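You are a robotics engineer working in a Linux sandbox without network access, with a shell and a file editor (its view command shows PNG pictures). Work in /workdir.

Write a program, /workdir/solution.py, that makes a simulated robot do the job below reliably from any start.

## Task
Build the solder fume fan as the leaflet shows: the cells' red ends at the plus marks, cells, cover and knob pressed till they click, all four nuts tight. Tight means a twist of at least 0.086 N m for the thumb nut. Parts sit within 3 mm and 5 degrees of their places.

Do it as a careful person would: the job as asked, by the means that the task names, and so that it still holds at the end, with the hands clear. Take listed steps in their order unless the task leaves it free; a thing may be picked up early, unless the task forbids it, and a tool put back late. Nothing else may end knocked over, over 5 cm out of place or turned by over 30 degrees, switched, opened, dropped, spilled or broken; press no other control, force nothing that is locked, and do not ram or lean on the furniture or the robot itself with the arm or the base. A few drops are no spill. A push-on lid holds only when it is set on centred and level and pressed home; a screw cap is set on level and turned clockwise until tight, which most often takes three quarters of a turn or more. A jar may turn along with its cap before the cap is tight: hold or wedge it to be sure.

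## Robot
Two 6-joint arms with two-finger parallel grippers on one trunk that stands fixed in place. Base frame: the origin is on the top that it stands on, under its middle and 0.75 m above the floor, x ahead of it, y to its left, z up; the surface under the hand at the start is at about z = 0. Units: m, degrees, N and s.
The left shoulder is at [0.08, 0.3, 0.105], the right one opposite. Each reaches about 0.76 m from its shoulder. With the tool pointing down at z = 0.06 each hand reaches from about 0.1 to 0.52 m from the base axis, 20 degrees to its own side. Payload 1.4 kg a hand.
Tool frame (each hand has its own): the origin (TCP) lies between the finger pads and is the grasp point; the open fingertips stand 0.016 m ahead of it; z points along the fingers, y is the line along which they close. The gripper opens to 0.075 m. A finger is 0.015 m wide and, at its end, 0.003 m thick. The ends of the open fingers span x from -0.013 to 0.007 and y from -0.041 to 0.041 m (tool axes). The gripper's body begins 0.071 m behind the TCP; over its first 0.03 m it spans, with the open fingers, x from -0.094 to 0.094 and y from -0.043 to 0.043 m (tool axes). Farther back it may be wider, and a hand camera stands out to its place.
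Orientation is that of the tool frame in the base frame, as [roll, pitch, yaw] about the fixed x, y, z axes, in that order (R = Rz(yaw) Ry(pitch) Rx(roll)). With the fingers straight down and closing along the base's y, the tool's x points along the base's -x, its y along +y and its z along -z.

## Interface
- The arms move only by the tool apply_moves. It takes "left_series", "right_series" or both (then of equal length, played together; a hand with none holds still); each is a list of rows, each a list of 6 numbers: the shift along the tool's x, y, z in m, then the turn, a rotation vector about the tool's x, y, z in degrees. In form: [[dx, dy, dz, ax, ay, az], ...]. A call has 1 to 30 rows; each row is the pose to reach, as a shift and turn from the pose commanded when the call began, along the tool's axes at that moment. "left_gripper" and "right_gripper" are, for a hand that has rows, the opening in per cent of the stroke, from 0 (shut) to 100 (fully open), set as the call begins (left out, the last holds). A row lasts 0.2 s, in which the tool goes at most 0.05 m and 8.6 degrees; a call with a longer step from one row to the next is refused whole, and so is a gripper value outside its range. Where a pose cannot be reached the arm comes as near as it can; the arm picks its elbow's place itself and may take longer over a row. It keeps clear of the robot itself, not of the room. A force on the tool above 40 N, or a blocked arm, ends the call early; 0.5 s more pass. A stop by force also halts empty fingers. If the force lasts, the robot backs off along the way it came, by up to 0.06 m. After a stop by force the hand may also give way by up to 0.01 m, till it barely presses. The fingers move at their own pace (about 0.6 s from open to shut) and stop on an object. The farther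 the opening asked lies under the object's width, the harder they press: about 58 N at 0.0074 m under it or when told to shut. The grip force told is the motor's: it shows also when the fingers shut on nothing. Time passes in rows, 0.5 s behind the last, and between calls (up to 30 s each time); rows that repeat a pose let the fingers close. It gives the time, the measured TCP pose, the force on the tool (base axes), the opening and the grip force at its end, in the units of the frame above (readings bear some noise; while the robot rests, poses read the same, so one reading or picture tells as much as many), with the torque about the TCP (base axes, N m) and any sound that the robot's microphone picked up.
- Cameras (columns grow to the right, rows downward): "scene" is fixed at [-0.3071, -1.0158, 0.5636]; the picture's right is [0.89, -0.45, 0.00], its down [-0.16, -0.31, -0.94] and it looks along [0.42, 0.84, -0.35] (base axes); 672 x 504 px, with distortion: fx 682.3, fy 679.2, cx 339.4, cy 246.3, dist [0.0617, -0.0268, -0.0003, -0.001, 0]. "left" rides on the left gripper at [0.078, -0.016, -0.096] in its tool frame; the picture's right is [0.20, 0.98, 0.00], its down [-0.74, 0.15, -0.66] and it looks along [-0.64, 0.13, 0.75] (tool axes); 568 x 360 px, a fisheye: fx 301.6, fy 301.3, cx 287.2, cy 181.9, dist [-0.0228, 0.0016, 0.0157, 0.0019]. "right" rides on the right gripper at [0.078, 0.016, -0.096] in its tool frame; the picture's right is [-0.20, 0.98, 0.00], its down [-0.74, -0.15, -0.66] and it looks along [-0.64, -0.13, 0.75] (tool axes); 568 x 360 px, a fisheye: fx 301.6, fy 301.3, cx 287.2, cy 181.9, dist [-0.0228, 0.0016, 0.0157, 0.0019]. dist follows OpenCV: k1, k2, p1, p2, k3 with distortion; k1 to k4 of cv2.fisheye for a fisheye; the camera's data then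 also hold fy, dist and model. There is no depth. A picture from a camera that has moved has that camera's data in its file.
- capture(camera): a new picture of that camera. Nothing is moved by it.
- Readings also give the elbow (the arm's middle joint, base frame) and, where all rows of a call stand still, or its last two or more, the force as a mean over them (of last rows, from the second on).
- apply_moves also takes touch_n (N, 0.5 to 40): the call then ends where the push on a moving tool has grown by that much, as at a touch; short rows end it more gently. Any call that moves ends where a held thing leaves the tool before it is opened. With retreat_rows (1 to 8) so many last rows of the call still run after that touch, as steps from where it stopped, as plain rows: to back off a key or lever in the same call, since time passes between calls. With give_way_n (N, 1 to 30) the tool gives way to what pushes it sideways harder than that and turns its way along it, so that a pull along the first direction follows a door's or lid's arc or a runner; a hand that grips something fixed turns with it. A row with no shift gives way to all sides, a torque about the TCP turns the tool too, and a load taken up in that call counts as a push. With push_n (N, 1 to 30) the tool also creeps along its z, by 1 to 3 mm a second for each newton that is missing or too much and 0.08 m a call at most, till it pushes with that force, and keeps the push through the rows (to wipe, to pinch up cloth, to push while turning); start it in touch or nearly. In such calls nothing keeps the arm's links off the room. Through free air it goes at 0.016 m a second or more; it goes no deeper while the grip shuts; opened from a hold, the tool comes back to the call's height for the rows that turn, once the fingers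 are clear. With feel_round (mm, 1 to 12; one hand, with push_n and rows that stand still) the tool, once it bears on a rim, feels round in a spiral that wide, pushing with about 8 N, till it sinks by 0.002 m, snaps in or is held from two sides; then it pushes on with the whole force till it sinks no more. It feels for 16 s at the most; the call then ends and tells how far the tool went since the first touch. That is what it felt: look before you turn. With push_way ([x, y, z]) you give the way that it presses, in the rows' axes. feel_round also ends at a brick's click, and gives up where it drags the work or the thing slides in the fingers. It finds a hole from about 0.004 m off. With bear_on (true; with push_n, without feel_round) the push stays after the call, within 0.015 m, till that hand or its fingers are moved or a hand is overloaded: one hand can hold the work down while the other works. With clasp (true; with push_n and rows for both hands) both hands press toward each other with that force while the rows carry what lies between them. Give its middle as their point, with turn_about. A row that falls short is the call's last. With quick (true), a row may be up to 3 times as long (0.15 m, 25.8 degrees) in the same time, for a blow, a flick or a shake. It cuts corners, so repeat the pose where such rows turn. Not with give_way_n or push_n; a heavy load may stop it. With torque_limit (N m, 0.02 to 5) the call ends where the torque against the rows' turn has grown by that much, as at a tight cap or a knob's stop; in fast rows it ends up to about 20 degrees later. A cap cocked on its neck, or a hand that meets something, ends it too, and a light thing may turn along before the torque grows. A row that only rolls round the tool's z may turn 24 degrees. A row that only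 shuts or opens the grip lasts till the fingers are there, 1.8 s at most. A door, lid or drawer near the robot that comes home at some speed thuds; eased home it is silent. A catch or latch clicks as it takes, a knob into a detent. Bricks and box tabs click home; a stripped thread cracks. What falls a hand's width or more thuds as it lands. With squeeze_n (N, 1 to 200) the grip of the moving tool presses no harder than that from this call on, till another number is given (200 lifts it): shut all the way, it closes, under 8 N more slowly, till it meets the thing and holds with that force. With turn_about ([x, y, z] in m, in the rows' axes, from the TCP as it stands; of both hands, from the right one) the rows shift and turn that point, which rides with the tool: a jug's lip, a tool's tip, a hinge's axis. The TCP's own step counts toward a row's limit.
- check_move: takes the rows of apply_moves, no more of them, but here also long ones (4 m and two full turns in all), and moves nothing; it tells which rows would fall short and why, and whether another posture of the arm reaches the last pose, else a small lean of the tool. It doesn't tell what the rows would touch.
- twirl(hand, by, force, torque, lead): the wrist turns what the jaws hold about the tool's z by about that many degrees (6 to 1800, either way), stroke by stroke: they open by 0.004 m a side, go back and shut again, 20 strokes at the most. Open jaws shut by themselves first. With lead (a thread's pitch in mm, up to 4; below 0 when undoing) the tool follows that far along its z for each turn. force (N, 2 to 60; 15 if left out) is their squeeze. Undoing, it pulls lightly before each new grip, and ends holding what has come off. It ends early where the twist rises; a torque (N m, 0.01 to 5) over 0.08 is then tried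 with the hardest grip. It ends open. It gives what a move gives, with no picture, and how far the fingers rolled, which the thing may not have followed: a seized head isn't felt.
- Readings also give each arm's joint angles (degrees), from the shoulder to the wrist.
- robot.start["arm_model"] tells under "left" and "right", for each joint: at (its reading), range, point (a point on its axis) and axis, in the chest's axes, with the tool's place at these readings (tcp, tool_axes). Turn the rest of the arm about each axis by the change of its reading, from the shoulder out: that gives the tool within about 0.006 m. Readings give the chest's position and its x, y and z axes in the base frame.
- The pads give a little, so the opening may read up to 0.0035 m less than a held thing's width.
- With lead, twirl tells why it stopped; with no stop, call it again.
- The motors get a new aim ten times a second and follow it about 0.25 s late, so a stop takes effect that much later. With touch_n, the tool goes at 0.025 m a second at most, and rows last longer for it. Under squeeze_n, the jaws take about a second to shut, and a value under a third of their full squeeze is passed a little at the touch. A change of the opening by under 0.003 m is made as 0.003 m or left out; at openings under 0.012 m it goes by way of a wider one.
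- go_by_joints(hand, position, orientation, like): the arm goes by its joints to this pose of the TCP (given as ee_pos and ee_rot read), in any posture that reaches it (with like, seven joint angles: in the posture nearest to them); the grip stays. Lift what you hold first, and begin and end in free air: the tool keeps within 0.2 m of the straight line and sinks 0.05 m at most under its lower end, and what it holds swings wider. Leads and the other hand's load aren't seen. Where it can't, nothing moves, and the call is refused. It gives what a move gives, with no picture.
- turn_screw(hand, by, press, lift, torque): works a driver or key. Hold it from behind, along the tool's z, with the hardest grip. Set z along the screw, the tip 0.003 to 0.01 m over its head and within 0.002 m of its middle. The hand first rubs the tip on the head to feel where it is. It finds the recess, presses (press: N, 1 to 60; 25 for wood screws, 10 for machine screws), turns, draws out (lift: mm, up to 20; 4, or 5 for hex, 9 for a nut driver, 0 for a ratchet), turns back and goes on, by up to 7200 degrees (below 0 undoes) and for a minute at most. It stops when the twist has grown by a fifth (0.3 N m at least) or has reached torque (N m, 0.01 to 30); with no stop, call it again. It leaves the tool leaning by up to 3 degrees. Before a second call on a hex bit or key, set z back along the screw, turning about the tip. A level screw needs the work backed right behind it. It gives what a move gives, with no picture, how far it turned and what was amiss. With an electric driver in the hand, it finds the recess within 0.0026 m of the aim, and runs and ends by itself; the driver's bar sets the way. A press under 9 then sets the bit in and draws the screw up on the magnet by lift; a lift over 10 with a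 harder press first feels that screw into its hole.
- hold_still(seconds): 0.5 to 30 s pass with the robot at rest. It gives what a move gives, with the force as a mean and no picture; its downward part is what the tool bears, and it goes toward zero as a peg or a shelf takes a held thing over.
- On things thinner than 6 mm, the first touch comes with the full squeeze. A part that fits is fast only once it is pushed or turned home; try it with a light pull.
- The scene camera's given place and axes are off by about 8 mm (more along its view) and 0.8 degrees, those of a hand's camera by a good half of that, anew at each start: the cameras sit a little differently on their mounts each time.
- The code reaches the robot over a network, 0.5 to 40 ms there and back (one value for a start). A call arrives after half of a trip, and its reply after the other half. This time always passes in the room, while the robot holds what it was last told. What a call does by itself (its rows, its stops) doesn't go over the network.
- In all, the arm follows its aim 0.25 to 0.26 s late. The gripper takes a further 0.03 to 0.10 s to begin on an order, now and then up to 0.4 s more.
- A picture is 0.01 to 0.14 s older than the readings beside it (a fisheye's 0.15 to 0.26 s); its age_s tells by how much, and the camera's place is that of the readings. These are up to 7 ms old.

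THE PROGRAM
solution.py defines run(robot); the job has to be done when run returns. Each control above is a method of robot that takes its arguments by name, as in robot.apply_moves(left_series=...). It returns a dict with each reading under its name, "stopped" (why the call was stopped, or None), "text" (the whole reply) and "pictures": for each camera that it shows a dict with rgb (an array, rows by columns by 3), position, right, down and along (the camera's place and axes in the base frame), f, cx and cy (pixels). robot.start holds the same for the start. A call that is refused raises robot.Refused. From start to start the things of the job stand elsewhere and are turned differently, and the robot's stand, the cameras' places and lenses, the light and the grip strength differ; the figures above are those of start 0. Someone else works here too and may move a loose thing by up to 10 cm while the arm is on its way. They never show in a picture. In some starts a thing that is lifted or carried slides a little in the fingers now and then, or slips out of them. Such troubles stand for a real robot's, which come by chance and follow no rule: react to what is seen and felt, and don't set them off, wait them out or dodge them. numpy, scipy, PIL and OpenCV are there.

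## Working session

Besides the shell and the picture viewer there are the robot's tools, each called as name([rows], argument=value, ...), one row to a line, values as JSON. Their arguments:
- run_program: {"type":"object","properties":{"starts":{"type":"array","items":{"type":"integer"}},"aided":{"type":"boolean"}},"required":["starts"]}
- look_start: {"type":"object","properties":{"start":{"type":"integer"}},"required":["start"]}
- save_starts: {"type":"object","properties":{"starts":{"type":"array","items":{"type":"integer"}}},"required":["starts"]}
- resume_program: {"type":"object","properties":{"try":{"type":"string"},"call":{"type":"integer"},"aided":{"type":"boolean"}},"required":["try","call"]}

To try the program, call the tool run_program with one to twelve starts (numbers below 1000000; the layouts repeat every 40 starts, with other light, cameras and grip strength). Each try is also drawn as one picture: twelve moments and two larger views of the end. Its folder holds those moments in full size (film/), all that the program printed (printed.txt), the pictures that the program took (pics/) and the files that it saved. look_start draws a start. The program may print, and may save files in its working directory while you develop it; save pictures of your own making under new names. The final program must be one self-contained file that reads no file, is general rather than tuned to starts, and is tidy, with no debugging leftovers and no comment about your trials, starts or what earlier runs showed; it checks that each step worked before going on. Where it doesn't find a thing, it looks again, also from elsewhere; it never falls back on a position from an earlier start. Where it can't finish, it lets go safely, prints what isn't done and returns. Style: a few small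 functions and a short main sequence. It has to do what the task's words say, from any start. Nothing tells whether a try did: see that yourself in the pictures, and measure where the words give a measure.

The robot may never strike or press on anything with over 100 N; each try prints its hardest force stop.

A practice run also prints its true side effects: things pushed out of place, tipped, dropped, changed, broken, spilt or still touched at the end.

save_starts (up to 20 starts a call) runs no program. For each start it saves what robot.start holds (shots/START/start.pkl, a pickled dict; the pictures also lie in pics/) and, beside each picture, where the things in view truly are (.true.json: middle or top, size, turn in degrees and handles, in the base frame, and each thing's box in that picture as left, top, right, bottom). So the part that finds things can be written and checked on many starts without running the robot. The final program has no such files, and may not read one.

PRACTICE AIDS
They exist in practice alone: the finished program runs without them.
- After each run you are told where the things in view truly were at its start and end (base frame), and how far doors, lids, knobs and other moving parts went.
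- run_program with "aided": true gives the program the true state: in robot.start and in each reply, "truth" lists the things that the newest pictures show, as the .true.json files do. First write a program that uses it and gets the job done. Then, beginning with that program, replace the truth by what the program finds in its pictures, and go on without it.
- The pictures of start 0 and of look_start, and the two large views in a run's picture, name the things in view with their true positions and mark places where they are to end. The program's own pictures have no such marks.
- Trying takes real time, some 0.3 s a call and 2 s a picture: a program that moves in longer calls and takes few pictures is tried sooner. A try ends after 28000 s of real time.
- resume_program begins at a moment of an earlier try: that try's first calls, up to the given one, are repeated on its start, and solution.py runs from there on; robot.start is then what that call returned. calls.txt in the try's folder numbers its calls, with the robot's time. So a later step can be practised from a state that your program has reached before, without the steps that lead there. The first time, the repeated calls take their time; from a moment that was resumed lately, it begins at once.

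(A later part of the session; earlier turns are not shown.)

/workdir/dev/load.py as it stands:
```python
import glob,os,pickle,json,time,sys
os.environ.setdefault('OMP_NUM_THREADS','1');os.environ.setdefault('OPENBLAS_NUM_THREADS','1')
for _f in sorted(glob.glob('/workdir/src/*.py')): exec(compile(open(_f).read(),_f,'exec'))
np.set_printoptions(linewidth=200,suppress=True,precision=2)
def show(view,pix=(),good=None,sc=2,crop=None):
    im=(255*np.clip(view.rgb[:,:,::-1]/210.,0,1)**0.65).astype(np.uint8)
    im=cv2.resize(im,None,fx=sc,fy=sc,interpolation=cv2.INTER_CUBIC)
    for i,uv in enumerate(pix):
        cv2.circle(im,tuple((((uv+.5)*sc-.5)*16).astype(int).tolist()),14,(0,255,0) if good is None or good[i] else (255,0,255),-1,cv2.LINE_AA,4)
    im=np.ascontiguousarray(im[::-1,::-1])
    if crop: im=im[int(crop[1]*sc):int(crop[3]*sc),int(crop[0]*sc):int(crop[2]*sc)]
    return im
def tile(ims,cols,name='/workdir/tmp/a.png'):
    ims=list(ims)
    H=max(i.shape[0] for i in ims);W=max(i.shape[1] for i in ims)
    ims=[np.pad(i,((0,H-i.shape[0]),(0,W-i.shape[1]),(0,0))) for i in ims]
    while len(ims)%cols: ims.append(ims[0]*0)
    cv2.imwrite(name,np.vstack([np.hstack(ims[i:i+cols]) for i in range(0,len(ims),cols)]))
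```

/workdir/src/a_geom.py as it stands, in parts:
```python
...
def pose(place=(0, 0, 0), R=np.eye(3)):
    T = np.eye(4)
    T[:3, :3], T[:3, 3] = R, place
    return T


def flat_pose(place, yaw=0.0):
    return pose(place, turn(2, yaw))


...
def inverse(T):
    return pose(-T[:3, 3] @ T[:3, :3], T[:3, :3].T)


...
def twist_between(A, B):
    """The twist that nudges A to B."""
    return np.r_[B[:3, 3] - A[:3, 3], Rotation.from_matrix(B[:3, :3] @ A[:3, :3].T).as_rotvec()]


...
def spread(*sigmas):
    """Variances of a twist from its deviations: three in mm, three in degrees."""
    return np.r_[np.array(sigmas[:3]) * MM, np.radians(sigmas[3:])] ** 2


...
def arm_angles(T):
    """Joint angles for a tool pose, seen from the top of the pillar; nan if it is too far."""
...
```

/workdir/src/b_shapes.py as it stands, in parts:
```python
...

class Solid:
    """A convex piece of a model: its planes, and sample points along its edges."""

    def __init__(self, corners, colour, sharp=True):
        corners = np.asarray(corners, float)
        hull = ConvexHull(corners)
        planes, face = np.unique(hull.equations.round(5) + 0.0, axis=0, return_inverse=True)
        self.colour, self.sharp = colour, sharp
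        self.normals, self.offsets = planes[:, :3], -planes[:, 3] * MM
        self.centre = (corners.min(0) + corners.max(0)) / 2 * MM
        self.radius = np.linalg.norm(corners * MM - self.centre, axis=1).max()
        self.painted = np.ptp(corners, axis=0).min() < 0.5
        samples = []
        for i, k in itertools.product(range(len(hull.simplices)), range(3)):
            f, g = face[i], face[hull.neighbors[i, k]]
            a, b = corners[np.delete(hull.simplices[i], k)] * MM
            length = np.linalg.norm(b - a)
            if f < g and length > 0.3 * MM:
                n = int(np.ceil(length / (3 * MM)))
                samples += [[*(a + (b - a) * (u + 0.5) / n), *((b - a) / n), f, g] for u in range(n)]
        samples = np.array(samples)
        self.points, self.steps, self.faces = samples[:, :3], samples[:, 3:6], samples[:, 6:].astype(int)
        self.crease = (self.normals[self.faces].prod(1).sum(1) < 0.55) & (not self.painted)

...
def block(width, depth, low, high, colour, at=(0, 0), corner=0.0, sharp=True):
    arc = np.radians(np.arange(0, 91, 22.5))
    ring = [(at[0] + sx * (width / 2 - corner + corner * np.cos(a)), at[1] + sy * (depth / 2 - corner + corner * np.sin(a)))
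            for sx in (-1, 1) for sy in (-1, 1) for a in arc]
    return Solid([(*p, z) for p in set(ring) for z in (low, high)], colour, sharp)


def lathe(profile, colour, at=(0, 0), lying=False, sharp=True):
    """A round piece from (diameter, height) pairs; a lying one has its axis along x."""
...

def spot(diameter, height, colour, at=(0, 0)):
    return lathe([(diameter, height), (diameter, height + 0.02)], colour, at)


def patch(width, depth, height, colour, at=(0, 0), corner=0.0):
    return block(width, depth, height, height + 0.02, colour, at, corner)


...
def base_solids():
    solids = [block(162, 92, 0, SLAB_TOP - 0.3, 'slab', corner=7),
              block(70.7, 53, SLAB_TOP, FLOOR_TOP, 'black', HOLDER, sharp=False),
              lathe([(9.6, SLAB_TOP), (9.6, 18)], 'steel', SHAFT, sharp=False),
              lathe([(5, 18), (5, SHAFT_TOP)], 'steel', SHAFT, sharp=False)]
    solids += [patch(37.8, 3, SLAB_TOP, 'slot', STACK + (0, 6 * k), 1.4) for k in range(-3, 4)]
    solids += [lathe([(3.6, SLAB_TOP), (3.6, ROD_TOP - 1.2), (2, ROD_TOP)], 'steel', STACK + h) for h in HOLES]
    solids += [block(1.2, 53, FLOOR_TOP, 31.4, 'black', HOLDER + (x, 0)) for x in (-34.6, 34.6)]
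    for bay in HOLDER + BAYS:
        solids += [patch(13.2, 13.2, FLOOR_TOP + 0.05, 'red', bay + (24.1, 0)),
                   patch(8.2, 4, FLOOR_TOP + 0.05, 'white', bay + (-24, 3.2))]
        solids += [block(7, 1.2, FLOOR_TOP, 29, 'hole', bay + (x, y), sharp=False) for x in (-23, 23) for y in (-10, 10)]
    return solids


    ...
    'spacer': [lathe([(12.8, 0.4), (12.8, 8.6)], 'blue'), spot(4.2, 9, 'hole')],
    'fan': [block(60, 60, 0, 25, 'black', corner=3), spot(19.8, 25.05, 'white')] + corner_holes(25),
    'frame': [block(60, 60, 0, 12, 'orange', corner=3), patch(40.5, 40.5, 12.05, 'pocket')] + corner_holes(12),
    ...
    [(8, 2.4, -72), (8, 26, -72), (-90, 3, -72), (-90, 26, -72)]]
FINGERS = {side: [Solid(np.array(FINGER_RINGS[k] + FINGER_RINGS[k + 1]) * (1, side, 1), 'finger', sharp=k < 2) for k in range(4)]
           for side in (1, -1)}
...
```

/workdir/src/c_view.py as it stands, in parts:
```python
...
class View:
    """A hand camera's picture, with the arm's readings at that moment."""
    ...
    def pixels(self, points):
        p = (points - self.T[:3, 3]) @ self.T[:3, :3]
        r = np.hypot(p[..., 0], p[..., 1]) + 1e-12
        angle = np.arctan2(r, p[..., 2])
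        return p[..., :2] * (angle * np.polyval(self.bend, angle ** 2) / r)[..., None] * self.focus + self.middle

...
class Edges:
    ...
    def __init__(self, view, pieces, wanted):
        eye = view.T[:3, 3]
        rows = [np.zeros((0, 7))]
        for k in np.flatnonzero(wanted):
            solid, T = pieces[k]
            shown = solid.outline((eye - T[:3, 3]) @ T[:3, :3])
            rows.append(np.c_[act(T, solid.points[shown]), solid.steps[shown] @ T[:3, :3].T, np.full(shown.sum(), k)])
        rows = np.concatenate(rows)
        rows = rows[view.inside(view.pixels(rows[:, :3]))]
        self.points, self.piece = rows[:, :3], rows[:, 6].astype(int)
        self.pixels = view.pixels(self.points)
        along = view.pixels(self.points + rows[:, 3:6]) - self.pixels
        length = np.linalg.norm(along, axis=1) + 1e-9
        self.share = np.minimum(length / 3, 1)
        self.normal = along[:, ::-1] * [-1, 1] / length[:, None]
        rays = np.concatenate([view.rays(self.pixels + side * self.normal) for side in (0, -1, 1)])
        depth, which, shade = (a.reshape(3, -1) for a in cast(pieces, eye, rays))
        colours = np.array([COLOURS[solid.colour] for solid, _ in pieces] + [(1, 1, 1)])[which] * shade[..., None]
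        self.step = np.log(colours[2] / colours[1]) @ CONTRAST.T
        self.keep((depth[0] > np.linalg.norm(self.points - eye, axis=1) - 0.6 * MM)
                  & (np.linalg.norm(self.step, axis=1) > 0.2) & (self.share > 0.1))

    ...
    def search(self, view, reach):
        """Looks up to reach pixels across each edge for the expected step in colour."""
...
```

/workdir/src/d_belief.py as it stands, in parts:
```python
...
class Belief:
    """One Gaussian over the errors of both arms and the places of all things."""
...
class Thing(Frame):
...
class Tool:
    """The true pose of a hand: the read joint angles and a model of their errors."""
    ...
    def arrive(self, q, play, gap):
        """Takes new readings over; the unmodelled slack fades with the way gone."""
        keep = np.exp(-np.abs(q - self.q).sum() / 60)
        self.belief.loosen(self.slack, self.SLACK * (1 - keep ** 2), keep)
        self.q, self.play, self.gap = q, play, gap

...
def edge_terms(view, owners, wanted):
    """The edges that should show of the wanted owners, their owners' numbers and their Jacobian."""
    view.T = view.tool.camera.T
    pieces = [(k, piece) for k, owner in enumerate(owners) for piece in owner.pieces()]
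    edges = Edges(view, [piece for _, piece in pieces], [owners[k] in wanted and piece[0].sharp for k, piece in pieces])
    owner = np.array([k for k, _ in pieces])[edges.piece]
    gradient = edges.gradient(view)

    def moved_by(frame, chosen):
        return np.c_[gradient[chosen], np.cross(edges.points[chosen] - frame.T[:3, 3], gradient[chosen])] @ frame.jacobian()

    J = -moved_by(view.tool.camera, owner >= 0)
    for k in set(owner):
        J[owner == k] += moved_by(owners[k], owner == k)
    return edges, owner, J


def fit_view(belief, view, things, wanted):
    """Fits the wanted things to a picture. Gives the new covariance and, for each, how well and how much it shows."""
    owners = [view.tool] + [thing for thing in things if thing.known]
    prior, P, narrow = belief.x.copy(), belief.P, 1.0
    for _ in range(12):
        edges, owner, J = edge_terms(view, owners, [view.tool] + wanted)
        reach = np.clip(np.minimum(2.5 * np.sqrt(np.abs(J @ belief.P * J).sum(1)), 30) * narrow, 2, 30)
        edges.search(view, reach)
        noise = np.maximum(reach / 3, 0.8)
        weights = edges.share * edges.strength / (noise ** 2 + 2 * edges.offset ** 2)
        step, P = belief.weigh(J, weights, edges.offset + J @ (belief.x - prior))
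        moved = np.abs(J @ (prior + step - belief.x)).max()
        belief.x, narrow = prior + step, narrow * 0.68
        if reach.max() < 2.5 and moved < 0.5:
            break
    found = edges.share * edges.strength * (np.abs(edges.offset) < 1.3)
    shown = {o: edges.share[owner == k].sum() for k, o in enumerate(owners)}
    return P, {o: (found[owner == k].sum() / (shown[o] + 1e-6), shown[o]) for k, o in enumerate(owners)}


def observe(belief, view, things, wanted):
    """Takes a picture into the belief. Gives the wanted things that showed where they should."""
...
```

```bash
cd /workdir; cat >> dev/load.py <<'E'
KIND={'fume fan base':'base','rubber spacer':'spacer','square fan':'fan','filter frame':'frame','carbon filter':'filter','fan guard':'guard','round cell':'cell','thumb nut':'nut','cell cover':'cover'}
def kind_of(t): return KIND.get(t['name'],'knob' if 'knob' in t['name'] else None)
def true_pose(t):
    k=kind_of(t); c=t['centre']
    z={'cell':c[2],'guard':t['foot_top_z'][0]}.get(k,0)
    return flat_pose((c[0],c[1],z),t['yaw'])
def nominal(side):
    s=1 if side=='left' else -1
    return pose((.0782,-s*.0163,-.0958),Rotation.from_euler('xyz',(-41.04,0,90-s*11.705),degrees=True).as_matrix())
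PIL={'left':np.array([.06,.3,.105]),'right':np.array([.06,-.3,.105])}
E
cat > dev/t_est.py <<'E'
from load import *
run=sys.argv[1]; L=pickle.load(open(f'/workdir/runs/{run}/log.pkl','rb'))
B=Belief(); tools={s:Tool(B,PIL[s],nominal(s)) for s in PIL}
tr={}
for l in L:
    for t in l['truth'] or []: tr[(t['name'],tuple(t['centre']))]=t
things=[]
for t in tr.values():
    if kind_of(t): th=Thing(B,kind_of(t)); th.put(None,true_pose(t),spread(3,3,.15 if th.kind not in('cell','guard') else 1,.15,.15,3)); th.true=true_pose(t); things.append(th)
views=[]
for l in L:
    if l['tag'] not in ('rnd','step','t'): continue
    tool=tools[l['side']]; q=arm_angles(pose(l['p']-PIL[l['side']],l['R']))
    tool.play=np.clip(tool.play+(q[0]-tool.q[0])/.15,-1,1); tool.q=q; tool.gap=l['gap']; v=View(l['pic'],tool); v.tag=l['tag']; v.side=l['side']; views.append(v)
ims=[]
for i,v in enumerate(views):
    if v.tag=='t': continue
    t0=time.time(); v.tool.arrive(v.q,v.play,v.gap); T0=v.tool.T; base=things[0]; rel0=inverse(T0)@base.T
    good=observe(B,v,things,things); rel1=inverse(v.tool.T)@base.T
    if i%3==1 or i<8: print(i,v.side,v.tag,'%.2fs'%(time.time()-t0),len(good),'d mm',twist_between(rel0,rel1)[:3]*1e3,'fing %.2f base %.2f/%d'%(v.scores[v.tool][0],*v.scores[base]),' '.join('%s%.0f'%(t.kind[:2],v.scores[t][0]*10) for t in things[1:] if t in good))
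    if str(i) in sys.argv[2:]:
        E,o,J=edge_terms(v,[v.tool]+things,[v.tool]+things);E.search(v,np.full(len(o),2.));ims.append(show(v,E.pixels,(abs(E.offset)<1.3)&(E.strength>.5),sc=2))
for s,t in tools.items(): print(s,B.x[t.errors],'\n foot',B.x[t.foot.block][:3]*1e3,np.degrees(B.x[t.foot.block][3:]),'mount',B.x[t.camera.block][:3]*1e3,np.degrees(B.x[t.camera.block][3:]))
for t in things: print(t.kind,(t.T[:3,3]-t.true[:3,3])*1e3,end='; ')
if ims: tile(ims,1)
E
cd dev; python3 t_est.py 006_start12 10
```

```text
1 right rnd 0.71s 6 d mm [-0.62 10.4  -1.97] fing 0.98 base 0.52/407 sp9 fa8 fr10 fi10 co7
2 right rnd 0.19s 7 d mm [-0.72 -0.79 -0.23] fing 0.98 base 0.46/509 sp9 fa8 fr9 fi10 gu7 co10
3 right rnd 0.39s 12 d mm [ 0.83  2.12 -0.06] fing 0.83 base 0.00/0 sp10 sp10 fa7 fr8 gu5 ce10 ce9 nu7 nu7 nu7 nu7 co10
4 right rnd 0.32s 11 d mm [ 0.42 -1.52  0.41] fing 0.89 base 0.00/0 sp10 fa8 fi10 gu7 ce9 ce9 nu8 nu7 nu9 nu8 co8
5 right rnd 0.12s 10 d mm [0.04 0.07 0.12] fing 0.77 base 0.00/0 sp10 sp10 fa8 gu5 ce9 ce8 nu8 nu7 nu8 nu8
6 right rnd 0.22s 12 d mm [ 1.29 -0.85  0.62] fing 0.94 base 0.56/391 sp8 sp9 sp8 fa9 fr8 fi9 ce10 ce9 nu7 nu6 co7
7 right rnd 0.15s 12 d mm [ 0.62 -0.71  0.23] fing 0.92 base 0.00/0 sp8 sp9 sp8 fa8 fi10 gu5 ce8 nu7 nu8 nu8 nu7 co10
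10 right step 0.03s 13 d mm [0.01 0.04 0.02] fing 0.86 base 0.49/271 sp8 sp10 sp8 fa8 fr10 fi9 gu5 ce10 ce10 nu6 nu6 co9
13 right step 0.03s 13 d mm [-0.15 -0.14  0.02] fing 0.90 base 0.48/270 sp8 sp10 sp8 fa8 fr10 fi9 gu5 ce10 ce8 nu7 nu7 co9
16 right rnd 0.20s 10 d mm [-0.12 -0.6  -0.07] fing 1.00 base 0.45/496 sp8 fr9 fi10 ce10 ce8 nu7 nu8 nu7 co9
19 right rnd 0.17s 12 d mm [-0.18 -0.12 -0.11] fing 0.90 base 0.50/367 sp8 sp10 sp8 fa9 fr9 fi10 gu6 ce9 ce8 nu6 co10
22 right rnd 0.06s 14 d mm [ 0.84 -0.46  0.29] fing 0.85 base 0.53/366 sp8 sp10 sp8 sp8 fa8 fr8 fi10 gu5 ce8 ce8 nu6 nu8 co7
25 right step 0.04s 10 d mm [-0.11 -0.03 -0.1 ] fing 0.93 base 0.00/0 sp10 sp10 sp10 fa7 gu7 ce8 ce8 nu7 nu8 nu6
28 right step 0.04s 10 d mm [-0.08 -0.12 -0.  ] fing 0.94 base 0.00/0 sp9 sp10 sp9 fa7 gu6 ce8 ce8 nu7 nu8 nu6
31 right rnd 0.09s 11 d mm [ 0.89  0.07 -0.3 ] fing 0.99 base 0.00/0 sp8 fa9 fr10 fi10 gu6 ce10 nu8 nu6 nu6 nu7 co10
34 right rnd 0.11s 10 d mm [ 0.17  0.35 -0.13] fing 0.91 base 0.00/0 sp10 sp10 fa8 gu7 ce8 ce8 nu8 nu6 nu8 nu6
40 left rnd 0.37s 9 d mm [1.12 0.69 0.77] fing 0.88 base 0.00/0 fa8 fr9 fi10 gu8 ce8 ce8 nu9 nu9 co10
43 left rnd 0.12s 13 d mm [-0.    0.35 -0.29] fing 0.92 base 0.46/608 sp9 fa8 fr9 fi8 gu6 ce10 ce10 nu8 nu8 nu8 nu9 co10
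46 left rnd 0.11s 5 d mm [-0.44  0.68  0.41] fing 0.95 base 0.00/0 fa8 fr8 ce6 ce10 co9
49 left step 0.04s 6 d mm [-0.14  0.06  0.04] fing 0.95 base 0.00/0 fa8 fr8 ce7 ce9 nu10 co9
52 left rnd 0.11s 7 d mm [-0.37 -0.14  0.48] fing 0.95 base 0.00/0 fi10 gu6 ce9 ce8 nu10 nu8 co10
55 left rnd 0.06s 12 d mm [ 0.26 -0.57 -0.23] fing 0.90 base 0.47/624 sp10 fa8 fr8 gu6 ce8 ce8 nu8 nu9 nu8 nu6 co9
58 left rnd 0.08s 7 d mm [-0.29  0.19  0.19] fing 0.93 base 0.00/0 fa8 fr10 fi8 gu5 ce8 ce8 co9
61 left step 0.04s 11 d mm [-0.03  0.   -0.08] fing 0.89 base 0.00/0 fa9 fr8 fi10 gu5 ce10 ce8 nu7 nu9 nu7 nu8 co7
64 left step 0.04s 11 d mm [ 0.1  -0.04 -0.04] fing 0.85 base 0.00/0 fa8 fr8 fi10 gu5 ce9 ce9 nu8 nu9 nu7 nu8 co7
67 left rnd 0.03s 5 d mm [-0.15 -0.35  0.06] fing 0.85 base 0.00/0 fa9 fi10 ce9 ce9 nu5
70 left rnd 0.12s 10 d mm [-0.09  0.36  0.16] fing 0.91 base 0.00/0 fa9 fr10 gu6 ce7 ce10 nu8 nu9 nu7 nu6 co9
73 left rnd 0.05s 11 d mm [-0.12 -0.06  0.01] fing 0.90 base 0.46/588 fa8 fi10 gu7 ce10 ce8 nu8 nu8 nu7 nu8 co8
left [-0.72  0.02 -0.15 -0.32  2.28 -1.59  0.09  0.02  0.13  0.19 -0.42  0.01  0.05  0.1   0.97  0.68 -0.11] 
 foot [ 0.85 -1.55  1.97] [-0.04  0.25 -0.  ] mount [-1.2   2.5   1.64] [-0.42 -0.1  -0.43]
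right [ 0.3   0.62 -0.07 -0.82 -1.85 -4.59  0.13  0.04  0.11  0.16 -0.5   0.07  0.05  0.06  0.9   0.7  -0.11] 
 foot [-3.25 -0.94  0.46] [ 0.16 -0.41  0.  ] mount [-2.25  2.31 -0.24] [ 0.4   0.21 -0.19]
base [5.85 0.52 0.36]; spacer [-0.35  0.53  0.02]; spacer [-0.5  -0.54 -0.05]; spacer [-0.57 -0.11  0.1 ]; spacer [-0.96  0.05  0.1 ]; fan [ 0.13 -0.17 -0.06]; frame [-0.71 -0.14 -0.12]; filter [-0.41 -0.57 -0.12]; guard [-0.84 -1.42  1.55]; cell [0.25 0.65 0.02]; cell [ 0.33 -0.3   0.06]; nut [-0.7   0.74 -0.07]; nut [ 0.07  1.11 -0.08]; nut [-0.92 -0.07  0.06]; nut [-0.34  0.49 -0.11]; cover [-0.19 -0.42 -0.06]; 
```

View /workdir/tmp/a.png

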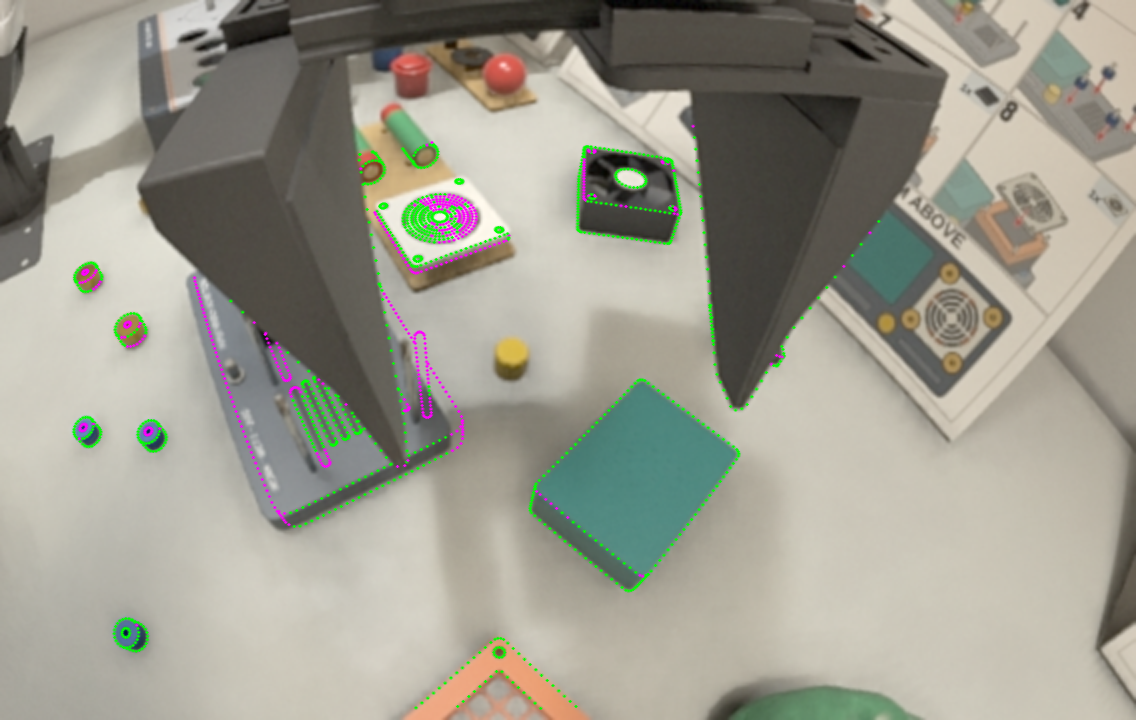

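```bash
cd /workdir; python3 - <<'E'
s=open('src/b_shapes.py').read()
s=s.replace('''class Solid:
    """A convex piece of a model: its planes, and sample points along its edges."""
''','''BOLD, FINE, VAGUE = 99, 2.6, 0  # from how many pixels away a piece's edges are sought


class Solid:
    """A convex piece of a model: its planes, and sample points along its edges."""
''')
s=s.replace('sharp=True','reach=BOLD').replace('sharp=False','reach=VAGUE').replace('self.sharp = colour, sharp','self.reach = colour, reach').replace('colour, sharp)','colour, reach)').replace('sharp=k < 2','BOLD if k < 2 else VAGUE')
s=s.replace('''def spot(diameter, height, colour, at=(0, 0)):
    return lathe([(diameter, height), (diameter, height + 0.02)], colour, at)''','''def spot(diameter, height, colour, at=(0, 0), reach=FINE):
    return lathe([(diameter, height), (diameter, height + 0.02)], colour, at, reach=reach)''')
s=s.replace('''def patch(width, depth, height, colour, at=(0, 0), corner=0.0):
    return block(width, depth, height, height + 0.02, colour, at, corner)''','''def patch(width, depth, height, colour, at=(0, 0), corner=0.0, reach=BOLD):
    return block(width, depth, height, height + 0.02, colour, at, corner, reach)''')
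s=s.replace("STACK + (0, 6 * k), 1.4)","STACK + (0, 6 * k), 1.4, FINE)").replace("spot(19.8, 25.05, 'white')","spot(19.8, 25.05, 'white', reach=BOLD)")
open('src/b_shapes.py','w').write(s)
s=open('src/d_belief.py').read()
s=s.replace("and piece[0].sharp for","and piece[0].reach for")
s=s.replace("weights = edges.share * edges.strength /","weights = edges.share * edges.strength * (reach < edges.limit) /")
s=s.replace("for _ in range(12):","for _ in range(14):").replace("if reach.max() < 2.5 and moved < 0.5:","if narrow * widest < 1.2 and moved < 0.5:")
s=s.replace("        reach = np.clip(np.minimum(2.5 * np.sqrt(np.abs(J @ belief.P * J).sum(1)), 30) * narrow, 2, 30)\n","        doubt = np.minimum(2.5 * np.sqrt(np.abs(J @ belief.P * J).sum(1)), 30)\n        reach, widest = np.maximum(doubt * narrow, 2), doubt.max()\n")
open('src/d_belief.py','w').write(s)
s=open('src/c_view.py').read()
s=s.replace("        self.pixels = view.pixels(self.points)\n        along","        self.limit = np.array([solid.reach for solid, _ in pieces])[self.piece]\n        self.pixels = view.pixels(self.points)\n        along")
open('src/c_view.py','w').write(s)
E
cd dev; python3 t_est.py 006_start12 10 | cut -c1-200 | awk 'NR<9||NR%3==0||NR>28';  python3 t_est.py 006_start3 | tail -8;python3 t_est.py 006_start14 | tail -8
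```

```text
1 right rnd 0.33s 7 d mm [-1.92 15.69 -2.17] fing 0.98 base 0.91/392 sp9 fa8 fr10 fi10 gu5 co7
2 right rnd 0.21s 7 d mm [-0.24 -0.35 -0.19] fing 0.98 base 0.89/482 sp9 fa8 fr9 fi10 gu6 co10
3 right rnd 0.24s 13 d mm [0.79 1.88 0.55] fing 0.88 base 0.84/563 sp10 sp10 fa7 fr8 gu5 ce10 ce9 nu7 nu7 nu7 nu7 co10
4 right rnd 0.19s 12 d mm [ 0.84 -1.71  0.6 ] fing 0.89 base 0.85/378 sp10 fa8 fi10 gu6 ce8 ce9 nu8 nu7 nu9 nu8 co8
5 right rnd 0.08s 11 d mm [-0.11  0.26 -0.01] fing 0.77 base 0.86/197 sp10 sp10 fa8 gu5 ce9 ce8 nu8 nu7 nu8 nu8
6 right rnd 0.14s 13 d mm [ 0.97 -0.62  0.21] fing 0.94 base 0.90/411 sp8 sp9 sp8 fa9 fr8 fi9 gu5 ce10 ce9 nu7 nu6 co7
7 right rnd 0.11s 13 d mm [ 0.58 -0.8   0.23] fing 0.93 base 0.83/551 sp8 sp10 sp8 fa8 fi10 gu5 ce8 nu7 nu7 nu8 nu7 co10
10 right step 0.03s 13 d mm [ 0.04  0.06 -0.  ] fing 0.87 base 0.90/297 sp8 sp10 sp8 fa9 fr10 fi9 gu5 ce10 ce9 nu6 nu6 co9
13 right step 0.03s 13 d mm [-0.15 -0.21 -0.  ] fing 0.91 base 0.90/285 sp8 sp9 sp8 fa8 fr10 fi9 gu5 ce10 ce8 nu6 nu7 co9
22 right rnd 0.09s 14 d mm [ 0.76 -0.41  0.27] fing 0.85 base 0.95/331 sp8 sp10 sp8 sp8 fa8 fr9 fi10 gu5 ce8 ce8 nu6 nu8 co7
31 right rnd 0.07s 12 d mm [ 0.89  0.01 -0.41] fing 0.99 base 0.85/624 sp8 fa9 fr10 fi10 gu6 ce10 nu8 nu6 nu6 nu7 co10
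43 left rnd 0.14s 13 d mm [-0.05  0.32 -0.09] fing 0.92 base 0.88/609 sp9 fa8 fr9 fi8 gu6 ce10 ce10 nu8 nu8 nu8 nu9 co10
52 left rnd 0.09s 8 d mm [-0.69 -0.3   0.53] fing 0.95 base 0.83/530 fi10 gu7 ce9 ce8 nu10 nu8 co10
61 left step 0.02s 12 d mm [-0.   -0.06 -0.1 ] fing 0.89 base 0.79/575 fa9 fr8 fi10 gu5 ce10 ce8 nu7 nu9 nu7 nu8 co7
70 left rnd 0.08s 11 d mm [-0.17  0.23  0.19] fing 0.92 base 0.85/684 fa9 fr10 gu6 ce7 ce10 nu8 nu9 nu8 nu6 co9
left [-0.75  0.29 -0.36 -0.38  2.3  -1.57  0.01 -0.05  0.16  0.28 -0.41 -0.    0.05  0.11  1.01  0.68 -0.12] 
 foot [ 0.15 -1.11  2.85] [-0.07  0.28 -0.  ] mount [-1.19  2.5   1.65] [-0.42 -0.11 -0.43]
right [ 0.41  0.73  0.01 -0.88 -1.86 -4.61  0.12  0.05  0.1   0.13 -0.48  0.07  0.04  0.05  0.89  0.7  -0.12] 
 foot [-2.5  -1.63  0.69] [ 0.21 -0.38  0.  ] mount [-2.26  2.35 -0.23] [ 0.41  0.21 -0.18]
base [0.39 0.26 0.42]; spacer [-0.09  0.38 -0.03]; spacer [ 0.23 -0.8  -0.05]; spacer [-0.07 -0.37  0.08]; spacer [-0.63 -0.12  0.09]; fan [ 0.4   0.01 -0.06]; frame [-0.1  -0.27 -0.09]; filter [-0.02
67 left rnd 0.06s 5 d mm [-1.09 -0.16  0.34] fing 0.82 base 0.00/0 fa8 fr9 ce10 ce9 nu8
70 left rnd 0.08s 11 d mm [-0.53  0.44 -0.03] fing 0.88 base 0.86/678 sp9 sp8 fa9 gu5 ce7 ce10 nu7 nu9 nu9 co10
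73 left rnd 0.07s 14 d mm [ 0.83 -0.32 -0.41] fing 0.95 base 0.91/515 sp8 sp9 sp9 fa8 fr8 gu7 ce9 ce8 nu7 nu9 nu9 nu7 co10
left [ 0.54  0.54 -0.07 -1.69 -0.8   5.02  0.16 -0.05  0.14  0.31 -0.44 -0.01  0.06  0.1   0.94  0.69 -0.14] 
 foot [-4.74  4.42  4.03] [-0.07 -0.03  0.  ] mount [-5.83  2.    3.65] [-0.54  0.03  0.24]
right [ 0.14 -0.05  0.42 -1.89 -0.45  0.57  0.04  0.07  0.17  0.19 -0.38  0.05  0.04  0.06  0.95  0.66 -0.11] 
 foot [-3.72 -0.44  2.47] [0.15 0.25 0.  ] mount [-3.2   0.65 -2.97] [ 0.06  0.46 -0.2 ]
base [ 0.53 -0.05  0.4 ]; spacer [0.67 0.58 0.07]; spacer [ 0.01 -0.21 -0.08]; spacer [-0.48 -0.01  0.07]; spacer [ 0.35 -0.63 -0.07]; fan [ 0.59  0.38 -0.11]; frame [ 0.79 -0.48 -0.12]; filter [-0.59 -0.7   0.01]; guard [-0.85 -1.25  1.26]; cell [0.48 1.08 0.02]; cell [0.45 0.22 0.08]; nut [-0.15  0.65 -0.15]; nut [-0.94 -0.28  0.05]; nut [0.17 0.58 0.12]; nut [-0.74  0.42 -0.03]; cover [ 0.25 -0.87 -0.18]; 67 left rnd 0.03s 11 d mm [-0.07 -0.06 -0.1 ] fing 0.86 base 0.00/0 sp9 sp10 sp8 fa10 fr9 gu5 ce9 ce8 nu8 nu10 co10
70 left rnd 0.11s 12 d mm [-0.2   0.12  0.31] fing 0.95 base 0.91/639 sp10 sp10 fa8 fr9 gu6 ce9 ce8 nu10 nu8 nu10 co8
73 left rnd 0.08s 14 d mm [ 0.63 -0.34 -0.29] fing 0.93 base 0.89/426 sp9 sp8 sp8 sp8 fa8 fr9 gu7 ce8 nu9 nu9 nu8 nu8 co9
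left [ 0.25  0.42 -0.47  3.6  -0.94 -0.73  0.22 -0.02  0.15  0.05 -0.39  0.01  0.06  0.11  1.14  0.67 -0.14] 
 foot [14.57  2.8  -2.04] [-0.11 -0.06  0.  ] mount [ 0.12 -0.32 -2.26] [-0.31  0.1  -0.08]
right [ 0.55  0.73  3.    1.94 -0.54  1.71  0.07 -0.17  0.45  0.97  0.14  0.04  0.08  0.01  0.8   0.45 -0.11] 
 foot [22.01  1.93  0.92] [-0.16 -0.62 -0.  ] mount [-4.38  4.13  2.67] [ 0.41 -0.9  -0.32]
base [ 0.3  -0.81  0.51]; spacer [-0.75 -0.29  0.12]; spacer [ 1.17  0.52 -0.07]; spacer [ 0.8   0.55 -0.03]; spacer [ 0.29  0.32 -0.05]; fan [ 0.06  0.43 -0.13]; frame [ 1.62  0.19 -0.11]; filter [-0.84 -1.86 -0.1 ]; guard [-1.36 -1.    1.56]; cell [-0.48  1.38 -0.15]; cell [-0.66  0.82 -0.31]; nut [-1.16 -0.4   0.03]; nut [-0.63 -0.34 -0.02]; nut [-0.42  0.48 -0.16]; nut [-0.84 -0.26  0.12]; cover [ 0.62 -0.4  -0.13]; 
```

```bash
cd /workdir/dev; cat > t_band.py <<'E'
from load import *
for run in ('005_start4','006_start3','006_start12','006_start14'):
  L=pickle.load(open(f'/workdir/runs/{run}/log.pkl','rb'))
  for side in PIL:
    ls=[l for l in L if l['side']==side and l['tag'] not in('gap','other')]
    if len(ls)<10: continue
    Q=np.array([arm_angles(pose(l['p']-PIL[side],l['R'])) for l in ls]);C=np.array([arm_angles(pose(l['cp']-PIL[side],l['cR'])) for l in ls])
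    dC=np.diff(C,axis=0);E=(C-Q)[1:];dQ=np.diff(Q,axis=0)
    out=[]
    for j in range(6):
        k=abs(dC[:,j])>2.5; A=np.c_[np.sign(dC[k,j]),np.ones(k.sum())]; c=np.linalg.lstsq(A,E[k,j],rcond=None)[0]
        out.append('%.2f %+.2f ±%.2f'%(*c,np.std(E[k,j]-A@c)))
    print(run,side,' | '.join(out))
    if run=='006_start12' and side=='right':
        for i in range(7,20): print(ls[i+1]['tag'],dC[i],dQ[i],E[i])
E
python3 t_band.py
```

```text
005_start4 right 0.14 -0.06 ±0.10 | 0.27 +0.05 ±0.29 | 0.08 +0.00 ±0.29 | 0.01 -0.10 ±0.22 | 0.00 +0.00 ±nan | 0.17 +0.09 ±0.12
006_start3 left 0.04 +0.02 ±0.09 | 0.25 -0.03 ±0.15 | 0.11 +0.02 ±0.25 | 0.06 -0.00 ±0.19 | 0.11 +0.02 ±0.11 | 0.14 +0.03 ±0.14
006_start3 right -0.00 -0.00 ±0.11 | 0.20 +0.10 ±0.15 | 0.17 -0.08 ±0.23 | 0.10 -0.01 ±0.19 | 0.14 -0.03 ±0.15 | 0.12 +0.04 ±0.13
006_start12 left 0.07 -0.05 ±0.16 | 0.21 -0.14 ±0.25 | 0.21 +0.20 ±0.40 | 0.15 -0.08 ±0.28 | 0.15 -0.06 ±0.10 | 0.17 +0.02 ±0.23
006_start12 right 0.13 -0.07 ±0.16 | 0.24 +0.12 ±0.23 | 0.12 -0.32 ±0.29 | 0.03 +0.20 ±0.21 | 0.14 +0.09 ±0.13 | 0.17 +0.03 ±0.17
rnd [-21.66  24.07 -35.02   9.8   -5.51  -0.22] [-21.56  23.2  -34.6   10.    -5.1   -0.48] [-0.18  0.26 -0.25  0.19 -0.17  0.15]
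rnd [ -1.33 -10.52  16.07   0.42   1.4  -17.87] [ -1.31 -10.26  15.78   0.49   1.02 -17.67] [-0.2  -0.01  0.05  0.12  0.21 -0.05]
step [-0.35  0.49 -0.64  0.12 -0.02  0.35] [-0.3   0.2  -0.26  0.14 -0.05  0.1 ] [-0.24  0.29 -0.34  0.1   0.24  0.2 ]
step [ 0.35 -0.49  0.64 -0.12  0.02 -0.35] [ 0.15 -0.09  0.16 -0.06  0.01 -0.15] [-0.05 -0.12  0.14  0.04  0.25  0.  ]
step [ 0.36  0.49 -0.64  0.18  0.02 -0.36] [ 0.35  0.12 -0.18  0.09  0.02 -0.35] [-0.03  0.26 -0.32  0.13  0.25 -0.01]
step [-0.36 -0.49  0.64 -0.18 -0.02  0.36] [-0.13 -0.06  0.38 -0.1  -0.01  0.12] [-0.26 -0.18 -0.05  0.06  0.24  0.23]
step [ 0.   -0.05  0.75 -0.7   0.    0.  ] [-0.07 -0.18  0.92 -0.74 -0.    0.07] [-0.19 -0.05 -0.22  0.1   0.24  0.15]
rnd [  8.5  -12.32  19.02 -14.39  -1.74  29.59] [  8.35 -12.12  18.87 -14.39  -1.56  29.31] [-0.03 -0.25 -0.07  0.1   0.06  0.44]
rnd [ -0.37 -11.63   4.48   9.8    4.68 -19.67] [ -0.64 -11.66   4.3   10.01   4.43 -18.76] [ 0.23 -0.22  0.12 -0.1   0.3  -0.47]
rnd [  4.69  16.58  -8.22 -17.03   3.06  -6.06] [  4.51  16.18  -7.92 -17.21   3.47  -6.2 ] [ 0.42  0.18 -0.19  0.09 -0.1  -0.34]
rnd [  2.54  10.59 -10.05   6.76 -18.89  55.65] [  2.7   10.25  -9.83   6.72 -18.77  55.44] [ 0.25  0.51 -0.41  0.12 -0.22 -0.13]
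rnd [  0.87 -18.04  20.48   1.56  10.23  -9.41] [  1.12 -17.25  20.21   1.21   9.47  -9.35] [ 0.   -0.28 -0.14  0.47  0.53 -0.19]
rnd [ 10.14  20.78 -34.13  11.2   12.08 -25.77] [  9.92  20.36 -34.28  11.43  12.33 -25.77] [ 0.23  0.15  0.01  0.24  0.28 -0.19]
006_start14 left 0.03 -0.04 ±0.15 | 0.24 -0.05 ±0.26 | 0.23 -0.05 ±0.37 | 0.16 +0.04 ±0.24 | 0.15 -0.01 ±0.12 | 0.15 +0.07 ±0.22
006_start14 right 0.08 +0.04 ±0.17 | 0.31 +0.05 ±0.28 | 0.29 -0.12 ±0.33 | 0.19 +0.06 ±0.32 | 0.17 +0.02 ±0.14 | 0.21 +0.06 ±0.22
numpy/_core/_methods.py:222: RuntimeWarning: Degrees of freedom <= 0 for slice
  ret = _var(a, axis=axis, dtype=dtype, out=out, ddof=ddof,
numpy/_core/_methods.py:180: RuntimeWarning: invalid value encountered in divide
  arrmean = um.true_divide(arrmean, div, out=arrmean,
numpy/_core/_methods.py:214: RuntimeWarning: invalid value encountered in scalar divide
  ret = ret.dtype.type(ret / rcount)
```

```bash
cd /workdir/dev; cat > t.py <<'E'
from load import *
ims=[]
for s in (0,3,7,12):
    st=pickle.load(open(f'/workdir/shots/{s}/start.pkl','rb'));p=st['pictures']['scene']
    R=np.array([p['right'],p['down'],p['along']]);c=np.array(p['position']);print(c,R[2])
    X,Z=np.meshgrid(np.arange(-.4,.2,.002),np.arange(.7,-.02,-.002));P=np.stack([X,0*X,Z],-1).reshape(-1,3)
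    K=np.array([[p['f'],0,p['cx']],[0,p['fy'],p['cy']],[0,0,1]]);uv=cv2.projectPoints((P-c)@R.T,np.zeros(3),np.zeros(3),K,np.array(p['dist'],float))[0].reshape(*X.shape,2).astype(np.float32)
    im=cv2.remap(p['rgb'][:,:,::-1].copy(),uv,None,cv2.INTER_LINEAR); im=(255*(im/255.)**.6).astype(np.uint8)
    im[::50]=(0,255,0);im[:,::50]=(0,255,0);ims.append(im)
tile(ims,4)
E
python3 t.py
```

```text
[-0.31 -1.02  0.56] [ 0.42  0.84 -0.35]
[0.06 0.18 1.  ] [ 0.19 -0.21 -0.96]
[0.09 0.1  0.98] [ 0.2  -0.05 -0.98]
[-0.1  -0.03  0.95] [ 0.4   0.05 -0.92]
```

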